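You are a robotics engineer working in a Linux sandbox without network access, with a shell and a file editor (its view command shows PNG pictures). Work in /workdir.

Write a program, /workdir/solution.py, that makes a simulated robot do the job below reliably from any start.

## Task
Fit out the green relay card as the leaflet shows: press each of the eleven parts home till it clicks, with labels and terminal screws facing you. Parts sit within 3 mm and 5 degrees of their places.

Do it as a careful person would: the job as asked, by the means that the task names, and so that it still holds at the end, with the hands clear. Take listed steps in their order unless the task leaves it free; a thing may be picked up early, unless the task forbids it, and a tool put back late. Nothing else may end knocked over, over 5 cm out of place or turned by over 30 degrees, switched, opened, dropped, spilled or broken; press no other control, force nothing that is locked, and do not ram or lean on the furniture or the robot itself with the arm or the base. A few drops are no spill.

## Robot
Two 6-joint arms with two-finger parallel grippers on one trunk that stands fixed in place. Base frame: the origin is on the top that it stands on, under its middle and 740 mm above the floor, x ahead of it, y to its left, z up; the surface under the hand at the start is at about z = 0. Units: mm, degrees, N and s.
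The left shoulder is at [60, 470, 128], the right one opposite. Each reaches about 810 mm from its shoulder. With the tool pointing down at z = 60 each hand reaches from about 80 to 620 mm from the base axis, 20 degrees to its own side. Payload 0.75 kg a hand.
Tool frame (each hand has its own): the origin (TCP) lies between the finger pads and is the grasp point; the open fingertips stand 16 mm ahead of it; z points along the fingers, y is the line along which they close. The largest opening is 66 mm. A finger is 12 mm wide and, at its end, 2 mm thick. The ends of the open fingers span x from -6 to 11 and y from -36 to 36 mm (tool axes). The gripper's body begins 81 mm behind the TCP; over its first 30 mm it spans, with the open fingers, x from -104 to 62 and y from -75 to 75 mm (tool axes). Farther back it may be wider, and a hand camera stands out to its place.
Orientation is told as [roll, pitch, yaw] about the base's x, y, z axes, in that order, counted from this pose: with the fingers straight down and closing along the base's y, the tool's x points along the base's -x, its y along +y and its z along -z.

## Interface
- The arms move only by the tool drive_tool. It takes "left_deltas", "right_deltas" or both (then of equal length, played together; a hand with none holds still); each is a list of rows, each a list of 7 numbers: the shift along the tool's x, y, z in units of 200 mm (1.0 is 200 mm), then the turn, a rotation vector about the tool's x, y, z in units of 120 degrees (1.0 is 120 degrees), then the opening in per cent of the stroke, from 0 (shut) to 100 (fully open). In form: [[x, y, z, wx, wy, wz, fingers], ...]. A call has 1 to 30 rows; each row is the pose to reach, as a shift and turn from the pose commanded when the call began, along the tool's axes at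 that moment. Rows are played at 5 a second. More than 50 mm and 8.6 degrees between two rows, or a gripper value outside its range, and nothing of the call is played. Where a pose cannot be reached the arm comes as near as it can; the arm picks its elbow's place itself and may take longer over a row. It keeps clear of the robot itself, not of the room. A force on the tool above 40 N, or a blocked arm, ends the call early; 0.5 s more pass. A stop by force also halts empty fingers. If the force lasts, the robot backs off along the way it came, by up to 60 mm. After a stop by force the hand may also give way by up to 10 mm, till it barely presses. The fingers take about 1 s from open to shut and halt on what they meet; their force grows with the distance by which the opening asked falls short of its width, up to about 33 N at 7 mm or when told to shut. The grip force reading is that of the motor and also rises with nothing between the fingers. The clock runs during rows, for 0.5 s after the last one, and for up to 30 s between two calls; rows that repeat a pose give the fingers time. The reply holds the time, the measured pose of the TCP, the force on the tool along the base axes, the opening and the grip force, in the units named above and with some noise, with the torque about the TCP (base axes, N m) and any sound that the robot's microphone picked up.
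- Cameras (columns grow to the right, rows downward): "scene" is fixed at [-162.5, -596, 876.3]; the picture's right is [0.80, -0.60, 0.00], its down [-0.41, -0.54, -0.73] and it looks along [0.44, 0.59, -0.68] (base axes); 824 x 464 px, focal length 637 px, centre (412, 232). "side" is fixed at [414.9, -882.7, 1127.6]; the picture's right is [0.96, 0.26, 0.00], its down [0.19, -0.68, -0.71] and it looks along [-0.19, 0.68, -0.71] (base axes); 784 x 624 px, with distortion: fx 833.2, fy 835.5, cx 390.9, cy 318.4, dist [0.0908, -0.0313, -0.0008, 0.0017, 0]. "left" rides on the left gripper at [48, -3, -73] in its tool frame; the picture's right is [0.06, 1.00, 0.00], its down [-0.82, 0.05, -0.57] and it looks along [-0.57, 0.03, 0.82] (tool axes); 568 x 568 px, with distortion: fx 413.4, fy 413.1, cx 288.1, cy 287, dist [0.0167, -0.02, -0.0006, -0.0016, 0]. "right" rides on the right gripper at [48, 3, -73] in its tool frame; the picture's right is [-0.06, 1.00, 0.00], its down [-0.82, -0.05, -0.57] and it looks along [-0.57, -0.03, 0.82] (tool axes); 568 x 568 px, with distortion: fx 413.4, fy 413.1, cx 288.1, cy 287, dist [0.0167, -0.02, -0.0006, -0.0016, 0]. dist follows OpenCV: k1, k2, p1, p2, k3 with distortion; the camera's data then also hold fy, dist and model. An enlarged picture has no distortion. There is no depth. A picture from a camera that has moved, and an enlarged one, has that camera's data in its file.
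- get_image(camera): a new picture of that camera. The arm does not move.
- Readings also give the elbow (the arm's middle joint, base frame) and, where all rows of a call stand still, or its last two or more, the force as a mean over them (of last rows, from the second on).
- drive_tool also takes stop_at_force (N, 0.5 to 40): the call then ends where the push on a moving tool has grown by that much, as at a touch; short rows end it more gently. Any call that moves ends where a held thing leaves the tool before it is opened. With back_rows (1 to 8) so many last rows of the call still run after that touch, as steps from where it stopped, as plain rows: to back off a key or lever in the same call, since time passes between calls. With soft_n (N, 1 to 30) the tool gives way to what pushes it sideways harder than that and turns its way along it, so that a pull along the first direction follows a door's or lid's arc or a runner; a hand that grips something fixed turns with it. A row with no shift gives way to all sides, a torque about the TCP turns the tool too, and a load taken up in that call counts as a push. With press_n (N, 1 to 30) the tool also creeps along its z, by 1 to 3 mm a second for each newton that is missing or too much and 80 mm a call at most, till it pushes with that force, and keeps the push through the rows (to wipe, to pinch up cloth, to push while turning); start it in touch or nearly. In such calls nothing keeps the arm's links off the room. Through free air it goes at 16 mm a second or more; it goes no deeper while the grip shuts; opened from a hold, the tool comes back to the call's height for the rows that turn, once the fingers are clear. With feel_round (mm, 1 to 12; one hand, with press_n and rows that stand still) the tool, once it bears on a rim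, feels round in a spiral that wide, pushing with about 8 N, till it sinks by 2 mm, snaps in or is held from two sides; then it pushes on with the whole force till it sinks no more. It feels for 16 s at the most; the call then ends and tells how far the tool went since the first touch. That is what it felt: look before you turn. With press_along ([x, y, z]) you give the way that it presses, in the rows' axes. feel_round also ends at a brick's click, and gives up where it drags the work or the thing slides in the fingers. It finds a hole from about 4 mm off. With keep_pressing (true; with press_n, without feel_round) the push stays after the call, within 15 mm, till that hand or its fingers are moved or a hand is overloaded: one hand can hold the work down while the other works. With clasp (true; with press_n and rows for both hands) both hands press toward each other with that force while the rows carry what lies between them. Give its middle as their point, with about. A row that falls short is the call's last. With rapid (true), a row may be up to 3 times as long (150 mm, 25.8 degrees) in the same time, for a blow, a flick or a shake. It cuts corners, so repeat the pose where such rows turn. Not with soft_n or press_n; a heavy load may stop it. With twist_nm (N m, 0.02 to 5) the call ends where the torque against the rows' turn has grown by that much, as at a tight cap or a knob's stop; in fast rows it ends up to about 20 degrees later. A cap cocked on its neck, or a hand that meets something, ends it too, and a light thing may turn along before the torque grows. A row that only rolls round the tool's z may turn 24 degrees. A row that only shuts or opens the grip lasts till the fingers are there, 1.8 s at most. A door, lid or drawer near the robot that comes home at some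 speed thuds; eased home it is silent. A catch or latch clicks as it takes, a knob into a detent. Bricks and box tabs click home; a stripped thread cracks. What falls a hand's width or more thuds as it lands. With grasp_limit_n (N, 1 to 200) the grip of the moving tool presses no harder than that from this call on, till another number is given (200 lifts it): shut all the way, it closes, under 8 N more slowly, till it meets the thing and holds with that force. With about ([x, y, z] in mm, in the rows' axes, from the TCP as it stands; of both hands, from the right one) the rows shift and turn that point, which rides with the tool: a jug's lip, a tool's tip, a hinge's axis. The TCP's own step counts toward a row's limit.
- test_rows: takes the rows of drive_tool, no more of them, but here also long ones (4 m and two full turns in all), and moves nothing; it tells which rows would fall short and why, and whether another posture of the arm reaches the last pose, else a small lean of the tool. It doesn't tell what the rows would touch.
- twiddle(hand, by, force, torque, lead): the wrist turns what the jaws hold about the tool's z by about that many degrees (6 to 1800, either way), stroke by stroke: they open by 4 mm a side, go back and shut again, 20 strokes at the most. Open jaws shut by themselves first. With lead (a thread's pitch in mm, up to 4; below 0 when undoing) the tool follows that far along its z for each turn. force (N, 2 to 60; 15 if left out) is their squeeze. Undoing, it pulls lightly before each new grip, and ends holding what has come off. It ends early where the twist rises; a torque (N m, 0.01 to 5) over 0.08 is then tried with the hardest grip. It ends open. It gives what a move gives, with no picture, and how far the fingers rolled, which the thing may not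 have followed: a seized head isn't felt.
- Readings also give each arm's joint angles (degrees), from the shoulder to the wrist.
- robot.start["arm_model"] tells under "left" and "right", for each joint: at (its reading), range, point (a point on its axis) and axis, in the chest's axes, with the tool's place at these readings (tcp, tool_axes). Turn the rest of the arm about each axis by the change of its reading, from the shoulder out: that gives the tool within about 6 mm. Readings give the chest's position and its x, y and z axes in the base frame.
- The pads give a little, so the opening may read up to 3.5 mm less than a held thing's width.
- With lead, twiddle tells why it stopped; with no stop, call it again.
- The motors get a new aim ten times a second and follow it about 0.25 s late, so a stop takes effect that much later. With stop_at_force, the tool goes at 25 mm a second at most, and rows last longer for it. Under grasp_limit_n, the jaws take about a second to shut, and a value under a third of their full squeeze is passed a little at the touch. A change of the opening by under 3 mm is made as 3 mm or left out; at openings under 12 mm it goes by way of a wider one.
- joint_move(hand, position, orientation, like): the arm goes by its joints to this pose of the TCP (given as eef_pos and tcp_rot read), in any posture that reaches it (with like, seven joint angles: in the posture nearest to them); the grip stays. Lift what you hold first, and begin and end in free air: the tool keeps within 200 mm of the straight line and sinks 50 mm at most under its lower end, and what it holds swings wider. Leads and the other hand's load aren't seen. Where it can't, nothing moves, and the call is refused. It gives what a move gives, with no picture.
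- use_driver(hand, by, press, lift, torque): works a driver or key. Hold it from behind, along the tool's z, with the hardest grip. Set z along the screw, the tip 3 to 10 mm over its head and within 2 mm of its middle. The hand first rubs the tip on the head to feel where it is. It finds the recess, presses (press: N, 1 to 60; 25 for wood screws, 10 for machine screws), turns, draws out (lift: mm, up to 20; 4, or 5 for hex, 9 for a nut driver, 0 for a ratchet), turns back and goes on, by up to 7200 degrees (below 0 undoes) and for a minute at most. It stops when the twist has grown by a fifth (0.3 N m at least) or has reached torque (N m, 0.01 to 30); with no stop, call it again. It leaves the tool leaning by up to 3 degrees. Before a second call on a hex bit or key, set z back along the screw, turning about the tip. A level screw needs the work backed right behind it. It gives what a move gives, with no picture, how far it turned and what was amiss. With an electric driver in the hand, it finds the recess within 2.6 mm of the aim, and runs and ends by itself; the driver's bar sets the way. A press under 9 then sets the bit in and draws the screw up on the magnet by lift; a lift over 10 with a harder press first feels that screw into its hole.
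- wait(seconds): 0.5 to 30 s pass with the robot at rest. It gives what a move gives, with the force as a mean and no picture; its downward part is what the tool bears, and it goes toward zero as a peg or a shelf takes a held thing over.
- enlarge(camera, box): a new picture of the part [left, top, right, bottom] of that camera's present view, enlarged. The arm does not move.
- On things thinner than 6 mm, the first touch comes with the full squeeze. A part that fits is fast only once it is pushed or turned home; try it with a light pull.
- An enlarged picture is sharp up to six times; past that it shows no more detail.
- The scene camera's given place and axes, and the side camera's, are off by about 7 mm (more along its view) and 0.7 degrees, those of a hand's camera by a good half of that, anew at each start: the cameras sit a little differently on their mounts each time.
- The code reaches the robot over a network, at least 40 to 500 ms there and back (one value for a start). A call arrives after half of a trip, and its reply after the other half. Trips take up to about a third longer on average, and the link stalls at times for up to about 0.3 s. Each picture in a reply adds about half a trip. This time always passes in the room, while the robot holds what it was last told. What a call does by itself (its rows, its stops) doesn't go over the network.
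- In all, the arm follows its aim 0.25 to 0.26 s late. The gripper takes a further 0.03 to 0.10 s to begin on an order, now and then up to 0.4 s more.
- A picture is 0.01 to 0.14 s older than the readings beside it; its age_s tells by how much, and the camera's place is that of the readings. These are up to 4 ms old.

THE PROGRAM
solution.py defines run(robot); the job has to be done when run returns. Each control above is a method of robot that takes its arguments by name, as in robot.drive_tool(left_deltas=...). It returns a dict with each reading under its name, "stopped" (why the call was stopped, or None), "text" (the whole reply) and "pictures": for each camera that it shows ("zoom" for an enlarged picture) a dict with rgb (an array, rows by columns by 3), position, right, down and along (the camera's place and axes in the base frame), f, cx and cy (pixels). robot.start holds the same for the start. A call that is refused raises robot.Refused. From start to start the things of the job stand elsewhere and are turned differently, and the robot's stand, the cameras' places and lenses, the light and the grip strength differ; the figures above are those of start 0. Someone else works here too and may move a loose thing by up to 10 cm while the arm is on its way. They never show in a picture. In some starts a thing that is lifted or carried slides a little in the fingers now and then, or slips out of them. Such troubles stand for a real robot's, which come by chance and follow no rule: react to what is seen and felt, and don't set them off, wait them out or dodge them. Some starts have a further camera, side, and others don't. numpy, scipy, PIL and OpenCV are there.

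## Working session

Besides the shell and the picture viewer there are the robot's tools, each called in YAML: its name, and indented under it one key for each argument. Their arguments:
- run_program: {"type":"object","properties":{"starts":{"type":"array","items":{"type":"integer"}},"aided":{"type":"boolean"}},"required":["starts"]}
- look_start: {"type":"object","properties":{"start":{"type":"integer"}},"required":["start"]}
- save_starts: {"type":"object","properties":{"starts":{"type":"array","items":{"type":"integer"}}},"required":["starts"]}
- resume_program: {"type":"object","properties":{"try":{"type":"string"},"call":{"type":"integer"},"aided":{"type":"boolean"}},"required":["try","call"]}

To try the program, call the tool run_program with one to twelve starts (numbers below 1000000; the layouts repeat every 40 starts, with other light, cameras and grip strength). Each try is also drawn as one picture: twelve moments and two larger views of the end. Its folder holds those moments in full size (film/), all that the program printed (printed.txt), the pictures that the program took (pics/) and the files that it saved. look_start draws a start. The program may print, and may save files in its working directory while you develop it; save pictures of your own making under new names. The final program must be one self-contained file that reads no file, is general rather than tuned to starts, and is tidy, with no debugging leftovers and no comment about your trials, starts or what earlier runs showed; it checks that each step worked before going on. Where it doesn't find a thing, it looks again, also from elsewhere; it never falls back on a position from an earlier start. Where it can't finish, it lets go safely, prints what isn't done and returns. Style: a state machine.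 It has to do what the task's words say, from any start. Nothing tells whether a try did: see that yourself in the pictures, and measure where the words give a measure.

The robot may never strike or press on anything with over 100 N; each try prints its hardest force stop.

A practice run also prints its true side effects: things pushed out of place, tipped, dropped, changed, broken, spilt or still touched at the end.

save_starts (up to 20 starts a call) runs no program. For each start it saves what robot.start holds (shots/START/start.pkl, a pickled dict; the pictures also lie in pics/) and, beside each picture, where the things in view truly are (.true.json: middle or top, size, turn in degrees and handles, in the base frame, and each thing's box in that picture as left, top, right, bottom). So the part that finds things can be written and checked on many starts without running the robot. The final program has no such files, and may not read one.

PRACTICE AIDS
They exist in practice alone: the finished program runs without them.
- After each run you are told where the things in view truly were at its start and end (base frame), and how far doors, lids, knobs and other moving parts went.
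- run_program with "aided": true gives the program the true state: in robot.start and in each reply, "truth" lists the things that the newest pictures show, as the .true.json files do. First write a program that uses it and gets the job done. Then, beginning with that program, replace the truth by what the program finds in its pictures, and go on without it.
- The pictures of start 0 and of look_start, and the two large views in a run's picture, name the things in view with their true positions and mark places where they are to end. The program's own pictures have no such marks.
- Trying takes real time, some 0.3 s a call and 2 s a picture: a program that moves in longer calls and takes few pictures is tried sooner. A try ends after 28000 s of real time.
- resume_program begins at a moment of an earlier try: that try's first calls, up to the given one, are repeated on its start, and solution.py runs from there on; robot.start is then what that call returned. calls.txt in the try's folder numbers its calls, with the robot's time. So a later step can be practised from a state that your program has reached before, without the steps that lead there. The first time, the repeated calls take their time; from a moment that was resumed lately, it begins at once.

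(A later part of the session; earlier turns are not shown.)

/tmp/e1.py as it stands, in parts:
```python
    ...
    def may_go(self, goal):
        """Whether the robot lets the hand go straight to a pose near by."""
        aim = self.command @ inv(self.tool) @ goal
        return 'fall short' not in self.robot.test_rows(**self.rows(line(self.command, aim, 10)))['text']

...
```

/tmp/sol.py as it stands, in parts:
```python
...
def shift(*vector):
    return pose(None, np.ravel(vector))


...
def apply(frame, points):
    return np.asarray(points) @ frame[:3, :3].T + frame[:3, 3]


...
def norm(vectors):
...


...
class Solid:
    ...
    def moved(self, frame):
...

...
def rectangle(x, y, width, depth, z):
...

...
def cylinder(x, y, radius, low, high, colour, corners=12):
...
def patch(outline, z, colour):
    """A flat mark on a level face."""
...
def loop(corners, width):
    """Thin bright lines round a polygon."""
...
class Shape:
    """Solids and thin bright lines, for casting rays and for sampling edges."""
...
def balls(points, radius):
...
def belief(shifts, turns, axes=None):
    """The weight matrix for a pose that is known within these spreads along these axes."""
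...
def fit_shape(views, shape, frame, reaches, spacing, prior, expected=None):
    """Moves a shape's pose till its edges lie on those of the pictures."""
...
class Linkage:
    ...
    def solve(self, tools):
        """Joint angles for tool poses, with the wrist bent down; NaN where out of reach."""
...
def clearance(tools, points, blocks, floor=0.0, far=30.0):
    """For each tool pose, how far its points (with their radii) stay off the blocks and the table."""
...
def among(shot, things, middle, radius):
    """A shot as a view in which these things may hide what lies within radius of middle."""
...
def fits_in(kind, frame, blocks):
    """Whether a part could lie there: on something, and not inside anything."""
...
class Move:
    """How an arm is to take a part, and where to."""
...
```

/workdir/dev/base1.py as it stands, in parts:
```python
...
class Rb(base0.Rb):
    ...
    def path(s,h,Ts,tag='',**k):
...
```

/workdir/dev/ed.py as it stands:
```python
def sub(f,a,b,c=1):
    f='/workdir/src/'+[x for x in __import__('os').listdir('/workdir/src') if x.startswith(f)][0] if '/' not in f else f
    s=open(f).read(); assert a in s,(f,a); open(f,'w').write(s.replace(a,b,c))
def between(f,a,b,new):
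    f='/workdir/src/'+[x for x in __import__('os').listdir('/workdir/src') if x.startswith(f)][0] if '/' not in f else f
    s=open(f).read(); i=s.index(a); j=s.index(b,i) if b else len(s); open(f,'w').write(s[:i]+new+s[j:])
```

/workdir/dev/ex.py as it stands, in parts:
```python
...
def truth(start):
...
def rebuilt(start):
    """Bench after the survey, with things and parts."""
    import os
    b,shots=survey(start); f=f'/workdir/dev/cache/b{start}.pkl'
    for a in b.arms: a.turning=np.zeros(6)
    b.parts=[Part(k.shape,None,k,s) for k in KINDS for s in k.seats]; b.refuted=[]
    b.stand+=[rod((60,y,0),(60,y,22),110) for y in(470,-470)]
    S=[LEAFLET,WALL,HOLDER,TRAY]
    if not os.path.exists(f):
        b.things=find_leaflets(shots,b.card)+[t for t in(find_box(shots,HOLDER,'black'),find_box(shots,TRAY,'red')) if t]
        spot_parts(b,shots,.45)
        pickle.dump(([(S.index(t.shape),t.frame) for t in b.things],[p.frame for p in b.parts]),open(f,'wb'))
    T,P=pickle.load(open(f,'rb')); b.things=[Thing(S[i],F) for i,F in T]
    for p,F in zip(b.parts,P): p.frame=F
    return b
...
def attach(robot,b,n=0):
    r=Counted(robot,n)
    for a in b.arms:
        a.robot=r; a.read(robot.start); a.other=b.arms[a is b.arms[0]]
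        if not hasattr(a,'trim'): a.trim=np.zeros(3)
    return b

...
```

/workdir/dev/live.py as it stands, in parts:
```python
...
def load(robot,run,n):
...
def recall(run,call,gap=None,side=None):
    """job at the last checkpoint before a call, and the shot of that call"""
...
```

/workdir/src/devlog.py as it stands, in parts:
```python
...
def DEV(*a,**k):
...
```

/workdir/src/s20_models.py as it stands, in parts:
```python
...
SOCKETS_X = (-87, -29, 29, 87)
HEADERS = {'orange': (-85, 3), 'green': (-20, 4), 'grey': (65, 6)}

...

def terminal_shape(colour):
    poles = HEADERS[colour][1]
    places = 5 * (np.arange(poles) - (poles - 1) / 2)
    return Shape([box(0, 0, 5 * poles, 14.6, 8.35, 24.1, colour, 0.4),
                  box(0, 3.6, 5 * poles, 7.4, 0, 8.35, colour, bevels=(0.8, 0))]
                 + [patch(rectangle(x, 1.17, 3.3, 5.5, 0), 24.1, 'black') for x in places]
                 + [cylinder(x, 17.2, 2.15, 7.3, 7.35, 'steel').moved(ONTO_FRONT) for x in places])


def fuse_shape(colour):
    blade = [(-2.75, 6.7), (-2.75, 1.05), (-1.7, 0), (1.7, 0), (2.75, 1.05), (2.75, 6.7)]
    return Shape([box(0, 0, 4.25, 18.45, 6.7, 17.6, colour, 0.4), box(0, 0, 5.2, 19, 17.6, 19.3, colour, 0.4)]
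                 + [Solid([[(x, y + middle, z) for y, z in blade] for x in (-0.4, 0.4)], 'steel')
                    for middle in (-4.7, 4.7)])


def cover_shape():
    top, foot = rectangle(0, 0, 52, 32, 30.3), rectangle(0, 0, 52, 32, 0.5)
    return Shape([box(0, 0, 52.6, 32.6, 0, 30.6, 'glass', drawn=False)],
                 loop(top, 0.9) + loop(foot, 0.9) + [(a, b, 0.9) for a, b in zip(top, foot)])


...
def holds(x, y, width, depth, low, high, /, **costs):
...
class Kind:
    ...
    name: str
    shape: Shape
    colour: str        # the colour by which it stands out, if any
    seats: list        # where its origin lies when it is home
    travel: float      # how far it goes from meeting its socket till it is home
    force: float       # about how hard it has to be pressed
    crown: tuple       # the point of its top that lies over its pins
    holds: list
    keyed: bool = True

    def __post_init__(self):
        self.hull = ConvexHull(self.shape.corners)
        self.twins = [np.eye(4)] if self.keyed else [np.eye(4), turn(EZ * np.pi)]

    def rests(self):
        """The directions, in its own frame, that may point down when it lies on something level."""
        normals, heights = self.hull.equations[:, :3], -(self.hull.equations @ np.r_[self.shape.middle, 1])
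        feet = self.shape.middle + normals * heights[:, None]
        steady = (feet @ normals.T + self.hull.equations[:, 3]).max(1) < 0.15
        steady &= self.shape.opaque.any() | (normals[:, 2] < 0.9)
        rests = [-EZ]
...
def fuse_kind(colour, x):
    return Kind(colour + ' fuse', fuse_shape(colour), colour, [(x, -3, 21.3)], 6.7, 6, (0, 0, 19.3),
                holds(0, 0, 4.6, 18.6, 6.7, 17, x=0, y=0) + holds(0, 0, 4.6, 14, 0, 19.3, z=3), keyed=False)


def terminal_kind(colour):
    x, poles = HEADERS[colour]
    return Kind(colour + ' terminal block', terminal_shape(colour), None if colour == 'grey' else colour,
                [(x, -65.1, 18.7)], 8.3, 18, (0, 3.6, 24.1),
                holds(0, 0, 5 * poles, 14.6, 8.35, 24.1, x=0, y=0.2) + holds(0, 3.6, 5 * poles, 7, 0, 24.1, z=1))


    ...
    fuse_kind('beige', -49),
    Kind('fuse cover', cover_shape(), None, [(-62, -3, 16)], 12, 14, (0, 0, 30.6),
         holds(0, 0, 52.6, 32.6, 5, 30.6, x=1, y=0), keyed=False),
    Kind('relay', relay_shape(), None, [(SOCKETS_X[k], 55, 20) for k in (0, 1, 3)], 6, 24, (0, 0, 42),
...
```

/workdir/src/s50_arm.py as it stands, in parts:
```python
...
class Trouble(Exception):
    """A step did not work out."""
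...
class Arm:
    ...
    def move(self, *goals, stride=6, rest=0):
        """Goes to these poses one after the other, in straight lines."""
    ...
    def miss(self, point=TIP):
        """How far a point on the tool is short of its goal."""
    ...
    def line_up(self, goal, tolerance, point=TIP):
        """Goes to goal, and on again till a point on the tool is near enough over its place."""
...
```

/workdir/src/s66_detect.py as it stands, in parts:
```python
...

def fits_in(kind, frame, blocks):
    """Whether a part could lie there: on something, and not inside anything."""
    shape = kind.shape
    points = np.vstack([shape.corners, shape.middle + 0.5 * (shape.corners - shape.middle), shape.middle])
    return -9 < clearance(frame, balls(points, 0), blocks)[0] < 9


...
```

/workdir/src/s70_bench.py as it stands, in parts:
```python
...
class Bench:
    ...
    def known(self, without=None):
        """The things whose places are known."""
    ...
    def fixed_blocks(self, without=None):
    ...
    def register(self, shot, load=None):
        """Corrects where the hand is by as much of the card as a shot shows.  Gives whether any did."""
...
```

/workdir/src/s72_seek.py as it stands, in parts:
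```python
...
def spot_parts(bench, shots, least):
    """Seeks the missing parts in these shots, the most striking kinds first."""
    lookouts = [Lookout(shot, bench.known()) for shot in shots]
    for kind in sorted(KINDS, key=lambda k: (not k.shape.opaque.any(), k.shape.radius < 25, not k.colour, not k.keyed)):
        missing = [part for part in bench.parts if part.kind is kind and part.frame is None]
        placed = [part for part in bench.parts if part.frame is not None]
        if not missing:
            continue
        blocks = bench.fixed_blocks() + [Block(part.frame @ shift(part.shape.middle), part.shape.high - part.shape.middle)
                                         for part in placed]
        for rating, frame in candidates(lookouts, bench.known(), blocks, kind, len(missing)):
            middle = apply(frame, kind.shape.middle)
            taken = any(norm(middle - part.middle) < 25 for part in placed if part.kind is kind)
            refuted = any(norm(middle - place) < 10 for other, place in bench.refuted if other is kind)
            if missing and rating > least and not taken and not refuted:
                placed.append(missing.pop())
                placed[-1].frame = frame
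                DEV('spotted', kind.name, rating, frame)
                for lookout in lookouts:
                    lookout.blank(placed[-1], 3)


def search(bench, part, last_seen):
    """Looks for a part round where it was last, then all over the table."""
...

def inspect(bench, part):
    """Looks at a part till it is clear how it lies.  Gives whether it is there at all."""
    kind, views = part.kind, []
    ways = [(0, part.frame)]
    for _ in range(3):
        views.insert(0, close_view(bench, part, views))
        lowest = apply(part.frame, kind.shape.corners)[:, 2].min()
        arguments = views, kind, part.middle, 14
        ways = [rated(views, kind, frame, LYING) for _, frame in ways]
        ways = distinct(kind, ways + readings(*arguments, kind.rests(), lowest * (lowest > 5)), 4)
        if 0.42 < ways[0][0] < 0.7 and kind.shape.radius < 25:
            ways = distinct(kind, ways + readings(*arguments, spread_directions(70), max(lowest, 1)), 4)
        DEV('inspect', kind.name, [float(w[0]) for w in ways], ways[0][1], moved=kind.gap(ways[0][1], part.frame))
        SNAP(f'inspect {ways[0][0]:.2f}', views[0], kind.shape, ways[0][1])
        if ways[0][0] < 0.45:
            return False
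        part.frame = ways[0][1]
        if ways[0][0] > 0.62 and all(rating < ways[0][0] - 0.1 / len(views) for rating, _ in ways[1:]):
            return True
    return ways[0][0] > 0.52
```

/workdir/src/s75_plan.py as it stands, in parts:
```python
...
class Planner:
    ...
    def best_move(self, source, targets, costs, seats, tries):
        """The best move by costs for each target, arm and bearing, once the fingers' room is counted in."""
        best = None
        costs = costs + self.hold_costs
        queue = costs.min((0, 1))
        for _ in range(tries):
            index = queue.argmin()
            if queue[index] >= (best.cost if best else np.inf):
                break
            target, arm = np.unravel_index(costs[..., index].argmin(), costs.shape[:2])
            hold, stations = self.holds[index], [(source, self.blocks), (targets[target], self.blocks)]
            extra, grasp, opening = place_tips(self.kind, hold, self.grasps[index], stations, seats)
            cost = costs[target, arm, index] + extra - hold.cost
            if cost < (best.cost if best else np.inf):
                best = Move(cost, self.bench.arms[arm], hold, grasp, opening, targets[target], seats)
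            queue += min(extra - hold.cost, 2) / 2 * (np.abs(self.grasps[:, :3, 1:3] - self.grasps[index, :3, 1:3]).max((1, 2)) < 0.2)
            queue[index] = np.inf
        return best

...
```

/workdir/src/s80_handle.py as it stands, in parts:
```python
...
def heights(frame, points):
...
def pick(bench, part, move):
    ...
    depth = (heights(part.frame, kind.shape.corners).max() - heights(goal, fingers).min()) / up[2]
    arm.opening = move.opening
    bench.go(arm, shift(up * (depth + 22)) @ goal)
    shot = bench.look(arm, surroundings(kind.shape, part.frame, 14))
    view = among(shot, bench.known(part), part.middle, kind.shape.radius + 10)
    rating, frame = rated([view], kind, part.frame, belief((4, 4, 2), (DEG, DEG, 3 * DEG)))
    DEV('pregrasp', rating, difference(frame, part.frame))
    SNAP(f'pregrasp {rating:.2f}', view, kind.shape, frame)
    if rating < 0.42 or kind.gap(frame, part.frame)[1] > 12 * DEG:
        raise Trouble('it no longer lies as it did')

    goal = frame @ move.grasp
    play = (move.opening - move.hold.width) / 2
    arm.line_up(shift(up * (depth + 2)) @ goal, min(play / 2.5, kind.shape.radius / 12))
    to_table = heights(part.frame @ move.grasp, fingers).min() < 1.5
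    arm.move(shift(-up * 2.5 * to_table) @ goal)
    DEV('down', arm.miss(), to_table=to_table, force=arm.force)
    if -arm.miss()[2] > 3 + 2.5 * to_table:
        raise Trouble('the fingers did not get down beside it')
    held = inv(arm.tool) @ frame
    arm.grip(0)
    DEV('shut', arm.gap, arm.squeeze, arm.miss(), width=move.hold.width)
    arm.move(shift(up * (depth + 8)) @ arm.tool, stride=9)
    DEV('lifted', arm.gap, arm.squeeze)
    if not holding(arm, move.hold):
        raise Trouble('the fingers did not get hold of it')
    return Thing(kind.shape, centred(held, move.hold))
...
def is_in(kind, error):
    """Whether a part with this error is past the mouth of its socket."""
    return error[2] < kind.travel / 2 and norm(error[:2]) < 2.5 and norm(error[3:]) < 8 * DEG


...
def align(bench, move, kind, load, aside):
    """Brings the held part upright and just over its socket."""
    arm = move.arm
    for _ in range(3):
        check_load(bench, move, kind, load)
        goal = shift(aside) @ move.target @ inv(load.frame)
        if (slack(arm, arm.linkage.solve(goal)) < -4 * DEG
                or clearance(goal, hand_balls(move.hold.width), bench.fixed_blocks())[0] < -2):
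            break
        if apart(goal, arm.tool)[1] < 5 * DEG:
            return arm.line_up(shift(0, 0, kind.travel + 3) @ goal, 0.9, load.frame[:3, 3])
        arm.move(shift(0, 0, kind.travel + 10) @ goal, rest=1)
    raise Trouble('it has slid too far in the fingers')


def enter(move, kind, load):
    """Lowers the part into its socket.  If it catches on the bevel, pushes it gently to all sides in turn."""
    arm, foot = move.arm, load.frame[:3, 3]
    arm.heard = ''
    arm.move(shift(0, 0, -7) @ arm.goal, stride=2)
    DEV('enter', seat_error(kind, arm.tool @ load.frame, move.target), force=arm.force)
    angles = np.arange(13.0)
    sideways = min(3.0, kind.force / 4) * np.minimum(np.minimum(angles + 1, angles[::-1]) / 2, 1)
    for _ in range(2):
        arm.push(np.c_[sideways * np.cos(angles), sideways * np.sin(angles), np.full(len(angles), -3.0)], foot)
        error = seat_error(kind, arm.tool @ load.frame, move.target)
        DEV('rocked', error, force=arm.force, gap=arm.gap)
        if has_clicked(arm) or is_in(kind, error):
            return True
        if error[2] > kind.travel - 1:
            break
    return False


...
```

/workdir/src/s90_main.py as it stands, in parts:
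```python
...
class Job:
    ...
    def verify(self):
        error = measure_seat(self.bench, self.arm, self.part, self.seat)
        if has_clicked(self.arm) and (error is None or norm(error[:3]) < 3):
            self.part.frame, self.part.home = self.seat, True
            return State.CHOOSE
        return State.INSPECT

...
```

```bash
cd /workdir/dev; cat >> /tmp/e1.py <<'E'
between('s75',"            cost = costs[target, arm, index] + extra - hold.cost\n","            queue += min(","""            cost = foot_crowding(arm, source @ grasp[None], costs[target, side, [index]] + extra - hold.cost, opening, 3)[0]
            if cost < (best.cost if best else np.inf):
                best = Move(cost, arm, hold, grasp, opening, targets[target], seats)
""")
sub('s75',"""            target, arm = np.unravel_index(costs[..., index].argmin(), costs.shape[:2])
            hold, stations = self.holds[index], [(source, self.blocks), (targets[target], self.blocks)]
""","""            target, side = np.unravel_index(costs[..., index].argmin(), costs.shape[:2])
            arm, hold = self.bench.arms[side], self.holds[index]
            stations = [(source, self.blocks), (targets[target], self.blocks)]
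""")
sub('s75',"    blocks = bench.fixed_blocks()\n    frames, costs = spots","    blocks = bench.fixed_blocks() + arm.barred\n    frames, costs = spots")
# --- kinds
sub('s20',"""    keyed: bool = True

    def __post""","""    keyed: bool = True
    lead: tuple = (0, 0, 0)   # how far beside its socket it comes down, to keep off a wall
    mouth: float = 3.0        # how far it has sunk once it is surely in

    def __post""")
sub('s20',"holds(0, 0, 4.6, 14, 0, 19.3, z=3), keyed=False)","holds(0, 0, 4.6, 14, 0, 19.3, z=3), keyed=False, mouth=1.4)")
sub('s20',"holds(0, 3.6, 5 * poles, 7, 0, 24.1, z=1))","holds(0, 3.6, 5 * poles, 7, 0, 24.1, z=1),\n                lead=(0, -2.5, 0))")
sub('s20',"holds(0, 0, 52.6, 32.6, 5, 30.6, x=1, y=0), keyed=False)","holds(0, 0, 52.6, 32.6, 5, 30.6, x=1, y=0), keyed=False, mouth=5)")
# --- handling
sub('s80',"return error[2] < kind.travel / 2 and norm(error[:2]) < 2.5","return error[2] < kind.travel - kind.mouth and norm(error[:2]) < 2.5")
sub('s80',"""    if rating < 0.42 or kind.gap(frame, part.frame)[1] > 12 * DEG:
""","""    if rating < 0.42 or kind.gap(frame, part.frame)[1] > 12 * DEG or abs(frame[2, 3] - part.frame[2, 3]) > 7:
""")
sub('s80',"""    play = (move.opening - move.hold.width) / 2
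""","""    if not arm.may_go(goal):
        raise Trouble('the hand may not go where it would take it')
    play = (move.opening - move.hold.width) / 2
""")
sub('s80',"""    to_table = heights(part.frame @ move.grasp, fingers).min() < 1.5
    arm.move(shift(-up * 2.5 * to_table) @ goal)
    DEV('down', arm.miss(), to_table=to_table, force=arm.force)
    if -arm.miss()[2] > 3 + 2.5 * to_table:
""","""    above_table = heights(part.frame @ move.grasp, fingers).min()
    further = above_table + 1.2 if above_table < 1.5 else 0
    arm.move(shift(-up * further) @ goal)
    DEV('down', arm.miss(), further=further, force=arm.force)
    if -arm.miss()[2] > 3 + further:
""")
sub('s80',"return arm.line_up(shift(0, 0, kind.travel + 3) @ goal, 0.9, load.frame[:3, 3])",
"""hover = move.target[:3, :3] @ kind.lead + (kind.travel + 3) * EZ
            return arm.line_up(shift(hover) @ goal, 0.9, load.frame[:3, 3])""")
sub('s80',"    arm.move(shift(0, 0, -7) @ arm.goal, stride=2)\n","""    over = shift(move.target[:3, :3] @ kind.lead * -0.85 - EZ) @ arm.goal
    arm.move(over, shift(0, 0, -6) @ over, stride=2)
""")
sub('s80',"        if error[2] > kind.travel - 1:\n","        if error[2] > kind.travel - kind.mouth / 3:\n")
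sub('s90',"norm(error[:3]) < 3)","norm(error[:3]) < 5)")
# --- inspect: on the table
sub('s72',"""        part.frame = ways[0][1]
        if ways""","""        part.frame = grounded(kind.shape, ways[0][1])
        if ways""")
sub('s72','''def inspect(bench''','''def grounded(shape, frame):
    """A pose put right on the table, if it is nearly there."""
    lowest = apply(frame, shape.corners)[:, 2].min()
    return shift(0, 0, -lowest * (lowest < 3.5)) @ frame


def inspect(bench''')
sub('/workdir/dev/ex.py',"        if not hasattr(a,'trim'): a.trim=np.zeros(3)\n","        a.foot=a.linkage.shoulder*(1,1,0); a.barred=[rod(a.foot,a.foot+84*EZ,118),rod(a.foot,a.foot+300*EZ,70)]\n")
sub('/workdir/dev/ex.py',"    for a in b.arms: a.turning=np.zeros(6)\n","    for a in b.arms: a.turning=np.zeros(6); a.foot=a.linkage.shoulder*(1,1,0); a.barred=[rod(a.foot,a.foot+84*EZ,118),rod(a.foot,a.foot+300*EZ,70)]; a.other=b.arms[a is b.arms[0]]\n")
E
cp /tmp/e1.py ./_e.py; python _e.py; cat >> live.py <<'E'
_play=Arm.play
def _played(self,aims,rest=0):
    r=_play(self,aims,rest)
    if r is None:
        with open('plays.txt','a') as f: print(devlog.CALLS[0],json.dumps(dict(side=self.side,cmd=self.linkage.solve(self.command).tolist(),read=self.read_joints.tolist(),turning=self.turning.tolist(),force=self.force.tolist(),gap=self.gap,n=len(aims),rest=rest)),file=f)
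    return r
Arm.play=_played
E
grep -h "inspect" ../runs/026_start*/log.txt | grep -v snap | grep -E "relay|timer|cover|terminal" | sed -E 's/^ *[0-9]+ //' | cut -c1-120 | head -40; ls t_*; ls cache | head -30
```

```text
#256 inspect fuse cover [0.86 0.75 0.75 0.48] [369.5 115.4 1.2 | 0.3 -0.2 -149.4] moved=[2.1 0.01]
#277 inspect relay [0.78 0.51 0.48 0.46] [193.1 389.1 0.3 | 0.1 -0.4 -32.0] moved=[1.09 0.01]
#297 inspect relay [0.78 0.51 0.47 0.44] [161.9 249.3 0.3 | -0.0 -0.5 98.9] moved=[0.84 0.02]
#318 inspect relay [0.84 0.58 0.57 0.49] [405.1 374.7 1.4 | 0.1 -0.2 -79.1] moved=[5.8 0.16]
#338 inspect timer module [0.88 0.66 0.51 0.51] [338.8 339.9 0.7 | -0.1 -0.2 84.3] moved=[1.36 0.00]
#359 inspect grey terminal block [0.89 0.67 0.62 0.61] [236.9 -206.5 4.6 | -0.0 -1.1 -156.6] moved=[5.7 0.04]
#382 inspect green terminal block [0.88 0.58 0.56 0.54] [142.5 -108.4 9.2 | 50.5 -91.5 -93.1] moved=[3.4 0.01]
#399 inspect green terminal block [0.91 0.54 0.44 0.42] [356.6 368.0 3.1 | 5.2 -67.4 -158.7] moved=[3.6 0.02]
#447 inspect orange terminal block [0.87 0.69 0.69 0.65] [359.4 -32.5 1.8 | 0.5 0.2 -175.8] moved=[0.51 0.02]
#476 inspect orange terminal block [0.84 0.63 0.59 0.55] [182.3 155.5 22.3 | 0.2 0.4 -90.0] moved=[2.4 0.00]
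#486 inspect orange terminal block [0.82 0.64 0.59 0.56] [182.3 156.7 23.4 | 0.4 0.9 -90.2] moved=[1.54 0.01]
#500 inspect orange terminal block [0.82 0.60 0.55 0.52] [135.2 79.1 8.2 | 88.6 55.9 -84.8] moved=[2.4 0.04]
#518 inspect orange terminal block [0.92 0.66 0.58 0.55] [440.0 344.1 11.0 | -65.7 70.9 66.0] moved=[4.2 0.03]
#140 inspect fuse cover [0.66 0.55 0.55 0.44] [120.6 80.9 0.3 | -1.1 0.4 -158.9] moved=[2.2 0.08]
#159 inspect relay [0.72 0.49 0.42 0.39] [184.1 345.7 0.2 | -0.3 -0.3 96.4] moved=[0.93 0.00]
#181 inspect relay [0.77 0.51 0.39 0.35] [408.6 325.6 0.6 | 0.0 0.0 -60.5] moved=[1.18 0.00]
#199 inspect relay [0.83 0.62 0.43 0.39] [299.3 398.6 0.0 | -0.0 0.0 -3.2] moved=[1.51 0.01]
#211 inspect relay [0.33 0.33 0.32 0.24] [358.0 219.5 55.5 | -4.6 -4.7 0.4] moved=[16.6 0.14]
#217 inspect relay [0.64 0.51 0.39 0.39] [340.6 435.8 17.7 | 61.2 73.7 -61.3] moved=[1.88 0.03]
#228 inspect timer module [0.84 0.45 0.45 0.42] [215.3 433.2 -0.1 | -0.1 -0.2 101.1] moved=[0.72 0.01]
#250 inspect grey terminal block [0.88 0.67 0.63 0.60] [461.0 237.6 2.9 | -0.5 -0.0 44.0] moved=[3.3 0.01]
#261 inspect grey terminal block [0.92 0.65 0.58 0.54] [464.1 234.2 9.4 | 85.2 33.8 34.6] moved=[17.5 1.57]
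#277 inspect grey terminal block [0.81 0.80 0.64 0.64] [400.8 345.7 1.8 | 43.7 -17.3 -41.7] moved=[2.2 0.03]
#279 inspect grey terminal block [0.91 0.66 0.63 0.59] [400.3 345.2 0.6 | 44.4 -17.3 -42.0] moved=[1.54 0.01]
#287 inspect grey terminal block [0.96 0.67 0.63 0.60] [399.0 344.0 1.4 | 43.4 -17.5 -41.4] moved=[1.76 0.02]
#312 inspect green terminal block [0.86 0.65 0.55 0.53] [422.5 13.2 8.9 | 23.7 114.5 114.2] moved=[1.25 0.01]
#320 inspect green terminal block [0.85 0.65 0.58 0.52] [421.6 13.3 8.9 | 23.9 114.3 114.1] moved=[0.88 0.00]
#328 inspect green terminal block [0.85 0.69 0.59 0.51] [422.1 13.0 8.5 | 24.0 114.5 114.3] moved=[0.77 0.00]
#345 inspect green terminal block [0.95 0.70 0.64 0.62] [111.9 -100.1 9.7 | 44.7 97.3 98.9] moved=[2.7 0.01]
#378 inspect green terminal block [0.81 0.56 0.55 0.52] [243.6 138.2 20.9 | -0.5 0.2 -90.7] moved=[2.0 0.02]
#393 inspect green terminal block [0.65 0.52 0.48 0.47] [242.9 139.9 22.1 | 1.0 0.0 -91.0] moved=[1.87 0.01]
#404 inspect orange terminal block [0.92 0.59 0.54 0.54] [380.8 -177.6 1.7 | -0.5 0.0 95.4] moved=[3.3 0.01]
#429 inspect orange terminal block [0.81 0.72 0.64 0.63] [243.2 199.0 22.6 | 0.0 0.1 -90.0] moved=[1.87 0.02]
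#432 inspect orange terminal block [0.83 0.42 0.40 0.40] [243.0 202.1 19.2 | -0.1 0.4 -90.2] moved=[4.5 0.01]
#446 inspect orange terminal block [0.87 0.64 0.61 0.58] [243.3 204.0 21.5 | -0.0 -0.3 -90.6] moved=[1.31 0.01]
#460 inspect orange terminal block [0.83 0.62 0.61 0.56] [243.4 204.3 21.7 | 0.3 -0.5 -90.6] moved=[1.63 0.01]
#474 inspect orange terminal block [0.85 0.69 0.62 0.60] [243.3 204.2 21.7 | 0.1 -0.3 -90.7] moved=[1.66 0.01]
#159 inspect fuse cover [0.83 0.75 0.58 0.47] [392.2 -294.6 1.3 | 0.2 -0.8 63.8] moved=[2.0 0.01]
#161 inspect fuse cover [0.81 0.73 0.71 0.35] [393.3 -295.8 -0.3 | -0.5 -0.5 63.7] moved=[2.2 0.01]
#184 inspect relay [0.76 0.57 0.49 0.48] [98.5 328.7 0.3 | -0.5 0.5 -58.4] moved=[2.5 0.07]
t_dbg.py
t_det.py
t_furn.py
t_mosaic.py
t_mount.py
t_odd.py
t_plan.py
t_self.py
t_self2.py
t_sheet.py
t_show.py
b0.pkl
b1.pkl
b22.pkl
b39.pkl
```

```bash
cd /workdir/dev; python - <<'E'
from ex import *
for s in (0,2,3):
  for t in truth(s):
    if any(k in t['name'] for k in ('terminal','cover','relay ','timer','processor')) or t['name']=='relay': print(s,t['name'],t['centre'],t['size'],t['yaw'],t['tilt'])
E
sed -n '/^def find_edges/,/^class Window/p' ../src/s30_vision.py; grep -h " seat " ../runs/026_start*/log.txt | grep -v snap | sed -E 's/^ *[0-9]+ //'
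```

```text
0 timer module [345.0, 341.0, 24.0] [36.0, 28.0, 47.0] 84.0 0
0 processor module [376.0, 270.0, 11.0] [52.0, 32.0, 22.0] 11.0 0
0 orange terminal block [366.0, -32.0, 12.0] [15.0, 15.0, 24.0] -176.0 0
0 green terminal block [141.0, -98.0, 8.0] [20.0, 15.0, 24.0] -123.0 90
0 grey terminal block [242.0, -202.0, 12.0] [30.0, 15.0, 24.0] -157.0 0
0 fuse cover [377.0, 117.0, 16.0] [53.0, 33.0, 31.0] 30.0 0
2 timer module [209.0, 435.0, 24.0] [36.0, 28.0, 47.0] 101.0 0
2 processor module [308.0, 307.0, 11.0] [52.0, 32.0, 22.0] 7.0 0
2 orange terminal block [382.0, -172.0, 12.0] [15.0, 15.0, 24.0] 96.0 0
2 green terminal block [425.0, 28.0, 8.0] [20.0, 15.0, 24.0] 157.0 90
2 grey terminal block [457.0, 245.0, 12.0] [30.0, 15.0, 24.0] 44.0 0
2 fuse cover [120.0, 82.0, 16.0] [53.0, 33.0, 31.0] 21.0 0
3 timer module [390.0, 27.0, 24.0] [36.0, 28.0, 47.0] -128.0 0
3 processor module [375.0, 441.0, 11.0] [52.0, 32.0, 22.0] -170.0 0
3 orange terminal block [432.0, -195.0, 12.0] [15.0, 15.0, 24.0] -7.0 0
3 green terminal block [117.0, -218.0, 8.0] [20.0, 15.0, 24.0] -64.0 90
3 grey terminal block [532.0, -207.0, 12.0] [30.0, 15.0, 24.0] 90.0 0
3 fuse cover [391.0, -296.0, 16.0] [53.0, 33.0, 31.0] -116.0 0
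def find_edges(view, frame, outline, reach):
    """Seeks each edge point within reach mm.

    Gives the planes (normals, through the camera) that the edges were seen in, their merit
    and how many mm one search step was.
    """
    to_camera = inv(view.camera) @ frame
    points = apply(to_camera, outline.points)
    planes, merits, grains = np.zeros_like(points), np.zeros(len(points)), np.ones(len(points))
    left = np.ones(len(points), bool)
    for picture in sorted(view.pictures, key=lambda p: -p.f):
        chosen = np.flatnonzero(left & picture.holds(points))
        if not len(chosen):
            continue
        left[chosen] = False
        part, seen = outline.only(chosen), points[chosen]
        at, scale = picture.pixels(seen), picture.f / seen[:, 2]
        along = unit(picture.pixels(seen + 0.1 * part.along @ to_camera[:3, :3].T) - at)
        across = along[:, ::-1] * (1, -1)
        across *= np.sign(dot(across, picture.pixels(seen + 0.1 * part.outward @ to_camera[:3, :3].T) - at))[:, None]
        span = reach * np.median(scale)
        step = max(1.0, span / 9)
        half_widths = part.width * scale / step / 2
        count = int(max(2.0, span / step) + half_widths.max()) + 2
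        offsets = np.arange(-count - 2, count + 3) * step
        grid = (at[:, None, None] + (np.array([-1.5, 0, 1.5]) * step)[:, None, None] * along[:, None, None]
                + offsets[:, None] * across[:, None, None])
        sharpness, merit = edge_scores(picture.sample(grid, step).mean(1), part, half_widths)
        peaks = (sharpness[:, 1:-1] >= sharpness[:, :-2]) & (sharpness[:, 1:-1] > sharpness[:, 2:])
        nearness = np.exp(-0.5 * (offsets[3:-3] / max(span, 2.0)) ** 2)
        best, rows = (merit[:, 1:-1] * peaks * nearness).argmax(1) + 1, np.arange(len(chosen))
        before, top, after = (sharpness[rows, best + k] for k in (-1, 0, 1))
        fine = np.clip(0.5 * (after - before) / np.maximum(2 * top - before - after, 1e-6), -0.5, 0.5)
        found = at + (offsets[best + 2] + fine * step)[:, None] * across
        planes[chosen] = unit(np.c_[across, -dot(across, found - picture.centre) / picture.f])
        merits[chosen], grains[chosen] = merit[rows, best] * peaks[rows, best - 1], step / scale
    return planes @ view.camera[:3, :3].T, merits, grains


@dataclass
class Fit:
    """A shape's pose as found in a view."""
    frame: np.ndarray
    quality: float = 0.0
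    support: float = 0.0
    information: np.ndarray = None


def belief(shifts, turns, axes=None):
    """The weight matrix for a pose that is known within these spreads along these axes."""
    axes = np.kron(np.eye(2), np.eye(3) if axes is None else axes)
    return axes @ np.diag(np.r_[np.broadcast_to(shifts, 3), np.broadcast_to(turns, 3)] ** -2.0) @ axes.T


def fit_shape(views, shape, frame, reaches, spacing, prior, expected=None):
    """Moves a shape's pose till its edges lie on those of the pictures."""
    expected = frame if expected is None else expected
    result = Fit(frame, information=prior)
    for reach in reaches:
        found = []
        for view in views:
            outline = view.outline(shape, frame, max(spacing, 0.7 * reach))
            planes, merits, grains = find_edges(view, frame, outline, reach)
            found.append((outline.points, planes, planes @ view.camera[:3, 3], merits, grains, outline.crease))
        points, planes, levels, merits, grains, crease = (np.concatenate(column) for column in zip(*found))
        if len(points) < 8:
            return Fit(frame, information=prior)
        noise = np.hypot(0.6 * grains, 0.08) * np.where(crease, 2, 1)
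        trust = np.clip((merits - 0.08) / 0.4, 0, 1) ** 2 / noise ** 2 * min(1, max(spacing, 0.7 * reach) / 6)
        for shrink in (1.0, 0.7, 0.5, 0.35, 0.35):
            arms = points @ frame[:3, :3].T
            errors = dot(planes, arms + frame[:3, 3]) - levels
            weights = trust / (1 + (errors / np.maximum(shrink * reach, 0.7 * grains)) ** 2) ** 2
            slopes = np.c_[planes, np.cross(arms, planes)]
            information = (slopes.T * weights) @ slopes + prior
            pull = slopes.T @ (weights * errors) + prior @ difference(frame, expected)
            frame = nudge(frame, -np.linalg.solve(information, pull))
        errors = dot(planes, apply(frame, points)) - levels
        agree = np.clip(merits / 0.45, 0, 1) * np.exp(-0.5 * (errors / np.hypot(0.6 * grains, 0.25)) ** 2)
        worth = np.where(crease, 0.4, 1)
        result = Fit(frame, agree @ worth / worth.sum(), agree @ worth * max(spacing, 0.7 * reach), information)
    return result


class Window:
#55 seat 0.87 [-0.0 -0.2 -0.2 | 0.0 -0.1 -0.1]
#95 seat 0.73 [-0.1 0.2 0.1 | 0.9 1.5 -0.0]
#254 seat 0.98 [-0.2 -0.1 0.9 | -0.8 -0.8 -0.3]
#275 seat 0.95 [-0.4 0.1 1.4 | 0.1 0.3 0.1]
#295 seat 0.84 [0.8 -0.2 -0.5 | -0.3 -0.7 0.0]
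#316 seat 0.91 [-0.5 -0.1 -0.6 | -0.1 0.3 0.1]
#336 seat 0.75 [0.2 -0.2 0.1 | -0.3 0.0 -0.2]
#356 seat 0.93 [0.2 0.1 -0.5 | -0.1 -0.2 0.3]
#380 seat 0.78 [0.4 0.6 1.4 | 2.7 0.7 0.2]
#445 seat 0.72 [-0.1 -0.8 1.6 | -0.4 0.3 0.0]
#474 seat 0.88 [-0.6 -0.4 3.6 | -0.2 0.3 -0.0]
#57 seat 0.85 [0.0 -0.2 -0.3 | -0.1 -0.1 -0.2]
#95 seat 0.58 [-0.2 -0.1 0.2 | 0.2 0.9 -0.3]
#138 seat 0.74 [-0.1 -0.2 0.1 | 0.5 -0.5 -0.3]
#157 seat 0.94 [-0.4 0.2 1.4 | 0.5 0.2 0.0]
#179 seat 0.83 [-0.2 1.8 0.1 | 2.5 0.1 0.0]
#197 seat 0.80 [0.2 -0.2 -0.1 | -0.1 -0.1 0.3]
#248 seat 0.90 [-0.2 0.8 0.1 | 1.3 0.2 -0.1]
#310 seat 0.94 [-0.1 0.2 1.3 | -0.4 0.1 0.7]
#376 seat 0.75 [0.5 0.1 3.4 | 0.4 -1.2 -0.4]
#391 seat 0.72 [-1.2 -0.4 2.6 | 0.1 0.5 -0.1]
#427 seat 0.84 [1.5 -0.7 2.6 | -0.2 0.9 0.2]
#444 seat 0.89 [-0.9 -0.6 2.2 | -0.4 -0.0 0.0]
#458 seat 0.88 [-0.9 -0.4 2.1 | 0.3 -0.1 0.1]
#472 seat 0.90 [-0.8 -0.6 2.2 | -0.5 -0.1 0.0]
#53 seat 0.85 [-0.0 -0.2 -0.3 | 0.1 -0.1 -0.2]
#113 seat 0.56 [1.7 -0.8 0.3 | -3.3 -0.4 0.3]
#157 seat 0.51 [-0.0 0.0 0.3 | -0.2 4.5 -0.7]
#181 seat 0.86 [0.8 -0.0 1.6 | -0.1 -0.3 0.1]
#66 seat 0.77 [0.1 0.7 0.0 | 2.3 0.4 -0.8]
#298 seat 1.00 [0.0 0.0 1.1 | 0.1 -0.0 0.0]
#322 seat 0.84 [0.8 0.0 -0.6 | -0.0 -0.6 1.6]
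#346 seat 0.82 [0.9 0.1 -0.5 | 0.1 -0.9 1.3]
#369 seat 0.86 [-0.3 -0.3 -0.5 | -0.6 0.0 1.6]
#399 seat 0.86 [0.2 0.0 -0.1 | 0.1 -0.2 1.5]
#431 seat 0.95 [0.1 -0.3 1.6 | -0.3 -0.1 0.4]
#507 seat 0.83 [-0.0 -0.2 2.7 | -0.3 0.7 0.4]
#521 seat 0.74 [-0.8 -0.3 2.0 | 0.2 0.3 0.6]
#544 seat 0.87 [0.5 -0.4 2.3 | 0.2 0.1 -0.2]
```

```bash
cd /workdir/dev; cat > t_refit.py <<'E'
from live import *
devlog.ON[0]=False
S=[]
for run in ('026_start0','026_start2','026_start3','026_start4','025_start0','025_start2'):
    name=None
    for l in open(f'/workdir/runs/{run}/log.txt'):
        m=re.search(r'== VERIFY (.*)',l)
        if m: name=m[1]
        m=re.search(r'#(\d+) seat ',l)
        if m and any(k in name for k in('terminal','cover','relay')):
            try: job,s=recall(run,int(m[1]))
            except Exception as e: print('skip',run,e); continue
            if job.bench.register(s): S.append((name,among(s,job.bench.known(job.part),job.part.middle,40),job.seat))
print(len(S))
def term(colour,p):
    poles=HEADERS[colour][1]; places=p['pitch']*(np.arange(poles)-(poles-1)/2); w=p['pitch']*poles+p['e']; d=p['d']
    return Shape([box(0,0,w,d,p['low'],p['top'],colour,0.4),box(0,d/2-3.7,w,7.4,0,p['low'],colour,bevels=(0.8,0))]
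      +[patch(rectangle(x,p['py'],p['pw'],p['pd'],0),p['top'],'black') for x in places]+[cylinder(x,p['sz'],p['sr'],d/2,d/2+.05,'steel').moved(ONTO_FRONT) for x in places])
def cover(_,p):
    top,foot=rectangle(0,0,p['w'],p['d'],p['top']),rectangle(0,0,p['w'],p['d'],0.5)
    return Shape([box(0,0,p['w']+.6,p['d']+.6,0,p['top']+.3,'glass',drawn=False)],loop(top,0.9)+loop(foot,0.9)+[(a,b,0.9) for a,b in zip(top,foot)])
def run(key,make,p):
    sub=[s for s in S if key in s[0]]; F=[fit_shape([v],make(n.split()[0],p),seat,[3,2,1.5,1],1,belief((1,1,.05),2*DEG)).frame for n,v,seat in sub]
    def q(p):
        sh={c:make(c,p) for c in set(n.split()[0] for n,_,_ in sub)}
        return np.mean([fit_shape([v],sh[n.split()[0]],f,[1,.6],.5,belief((1,1,.05),2*DEG),seat).quality for (n,v,seat),f in zip(sub,F)])
    best=q(p); print(key,len(sub),best)
    for step in (.3,.2,.15,.1):
        for k in p:
            h=step/(4 if k=='pitch' else 1)
            for sg in(1,-1):
                t={**p,k:p[k]+sg*h}; v=q(t)
                if v>best: best,p=v,t; break
        print(round(best,3),{k:round(v,2) for k,v in p.items()})
    print([round(fit_shape([v],make(n.split()[0],p),f,[2,1,.6],.5,belief((1,1,5),2*DEG),seat).frame[2,3]-seat[2,3],1) for (n,v,seat),f in zip(sub,F)])
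    print(np.mean([(inv(seat)@fit_shape([v],make(n.split()[0],p),f,[2,1,.6],.5,belief((1,1,.05),.1*DEG),seat).frame)[:3,3] for (n,v,seat),f in zip(sub,F)],0))
run('terminal',term,dict(pitch=5.08,e=0,d=15,low=8.35,top=24.1,py=1.17,pw=3.3,pd=5.5,sz=17.2,sr=2.15))
run('cover',cover,dict(w=52.4,d=32.4,top=30.3))
E
time python t_refit.py
```

```text
skip 025_start0 807
skip 025_start0 901
skip 025_start2 857
skip 025_start2 870
skip 025_start2 975
skip 025_start2 990
26
terminal 14 0.9284913736425998
0.929 {'pitch': 5.08, 'e': 0, 'd': 15, 'low': 8.05, 'top': 24.1, 'py': 1.17, 'pw': 3.3, 'pd': 5.5, 'sz': 17.2, 'sr': 1.85}
0.935 {'pitch': 5.08, 'e': 0, 'd': 15, 'low': 7.85, 'top': 24.1, 'py': 1.37, 'pw': 3.3, 'pd': 5.5, 'sz': 17.4, 'sr': 1.65}
0.94 {'pitch': 5.08, 'e': -0.15, 'd': 15, 'low': 7.7, 'top': 24.25, 'py': 1.22, 'pw': 3.3, 'pd': 5.5, 'sz': 17.55, 'sr': 1.5}
0.945 {'pitch': 5.08, 'e': -0.15, 'd': 15, 'low': 7.7, 'top': 24.15, 'py': 1.32, 'pw': 3.3, 'pd': 5.6, 'sz': 17.65, 'sr': 1.4}
[np.float64(-0.5), np.float64(-0.6), np.float64(1.3), np.float64(-0.0), np.float64(0.1), np.float64(0.1), np.float64(1.1), np.float64(0.1), np.float64(-0.1), np.float64(0.1), np.float64(-0.6), np.float64(0.8), np.float64(-0.1), np.float64(0.3)]
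[ 0.1  -0.45  0.  ]
cover 4 0.8915331590660185
0.903 {'w': 52.7, 'd': 32.4, 'top': 30.3}
0.904 {'w': 52.7, 'd': 32.4, 'top': 30.5}
0.916 {'w': 52.55, 'd': 32.25, 'top': 30.65}
0.921 {'w': 52.45, 'd': 32.25, 'top': 30.75}
[np.float64(-0.0), np.float64(0.1), np.float64(0.4), np.float64(-0.5)]
[-0.01  0.02 -0.  ]
real	0m20.161s
user	0m23.906s
sys	0m0.397s
```

```bash
cd /workdir/dev; cat > _e.py <<'E'
from ed import *
between('s20','def terminal_shape','def fuse_shape','''def terminal_shape(colour):
    poles = HEADERS[colour][1]
    places = PITCH * (np.arange(poles) - (poles - 1) / 2)
    return Shape([box(0, 0, PITCH * poles, 15, 8.1, 24.15, colour, 0.4),
                  box(0, 4, PITCH * poles, 7, 0, 8.1, colour, bevels=(0.8, 0))]
                 + [patch(rectangle(x, 1.25, 3.3, 5.5, 0), 24.15, 'black') for x in places]
                 + [cylinder(x, 17.3, 1.95, 7.5, 7.55, 'steel').moved(ONTO_FRONT) for x in places])


''')
sub('s20',"HEADERS = {","PITCH = 5.08\nHEADERS = {")
sub('s20',"top, foot = rectangle(0, 0, 52, 32, 30.3), rectangle(0, 0, 52, 32, 0.5)","top, foot = rectangle(0, 0, 52.5, 32.3, 30.7), rectangle(0, 0, 52.5, 32.3, 0.5)")
sub('s20',"box(0, 0, 52.6, 32.6, 0, 30.6, 'glass'","box(0, 0, 53.1, 32.9, 0, 31, 'glass'")
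sub('s20',"""12, 14, (0, 0, 30.6),
         holds(0, 0, 52.6, 32.6, 5, 30.6,""","""12, 14, (0, 0, 31),
         holds(0, 0, 53.1, 33, 5, 31,""")
sub('s20',"""[(x, -65.1, 18.7)], 8.3, 18, (0, 3.6, 24.1),
                holds(0, 0, 5 * poles, 14.6, 8.35, 24.1, x=0, y=0.2) + holds(0, 3.6, 5 * poles, 7, 0, 24.1, z=1),""",
"""[(x, -65.5, 18.7)], 8.3, 18, (0, 4, 24.1),
                holds(0, 0, PITCH * poles, 15, 8.35, 24.1, x=0, y=0.2) + holds(0, 4, PITCH * poles, 7, 0, 24.1, z=1),""")
sub('s66','''def fits_in(kind, frame, blocks):
    """Whether a part could lie there: on something, and not inside anything."""
    shape = kind.shape
    points = np.vstack([shape.corners, shape.middle + 0.5 * (shape.corners - shape.middle), shape.middle])
    return -9 < clearance(frame, balls(points, 0), blocks)[0] < 9
''','''def fits_in(kind, frame, blocks):
    """Whether a part could lie there: low down on something, and not inside anything."""
    shape = kind.shape
    points = np.vstack([shape.corners, shape.middle + 0.5 * (shape.corners - shape.middle), shape.middle])
    return -9 < clearance(frame, balls(points, 0), blocks)[0] < 9 and apply(frame, points)[:, 2].min() < 33
''')
E
python _e.py; cat t_plan.py; cat > ../solution.py <<'E'
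import sys; sys.path.insert(0,'/workdir/dev'); import live
def run(robot): live.go(robot)
E
python -c "import live"
```

```text
from ex import *
devlog.ON[0]=False
for st in map(int,sys.argv[1:]):
    b=rebuilt(st); seats=[s for k in KINDS for s in k.seats]; o=[]; T=truth(st); t00=time.time()
    for p,s in zip(b.parts,seats):
        S=b.card@shift(s); o.append(p.kind.name[:4].strip()+':')
        if p.frame is None or min(norm(p.middle-t['centre']) for t in T if p.kind.name in t['name'])>15: o[-1]+='LOST'
        else:
          p.frame=shift(0,0,-min(apply(p.frame,p.shape.corners)[:,2].min(),0))@p.frame
          for k in range(3):
            t0=time.time(); m=Planner(b,p,S,[]).next_move()
            if m is None: o[-1]+='NONE'; break
            tl=[np.arccos(-(F@m.grasp)[2,2])/DEG for F in(p.frame,m.target)]
            o[-1]+=f"{m.arm.side[0].upper()}{'xyz'[m.hold.axis]}{tl[0]:.0f}/{tl[1]:.0f}c{m.cost:.1f}"+('' if m.seats else f'({m.target[0,3]:.0f},{m.target[1,3]:.0f})')
            p.frame=m.target
            if m.seats: break
        p.frame=S
    print(st,round(time.time()-t00),' '.join(o),flush=True)
```

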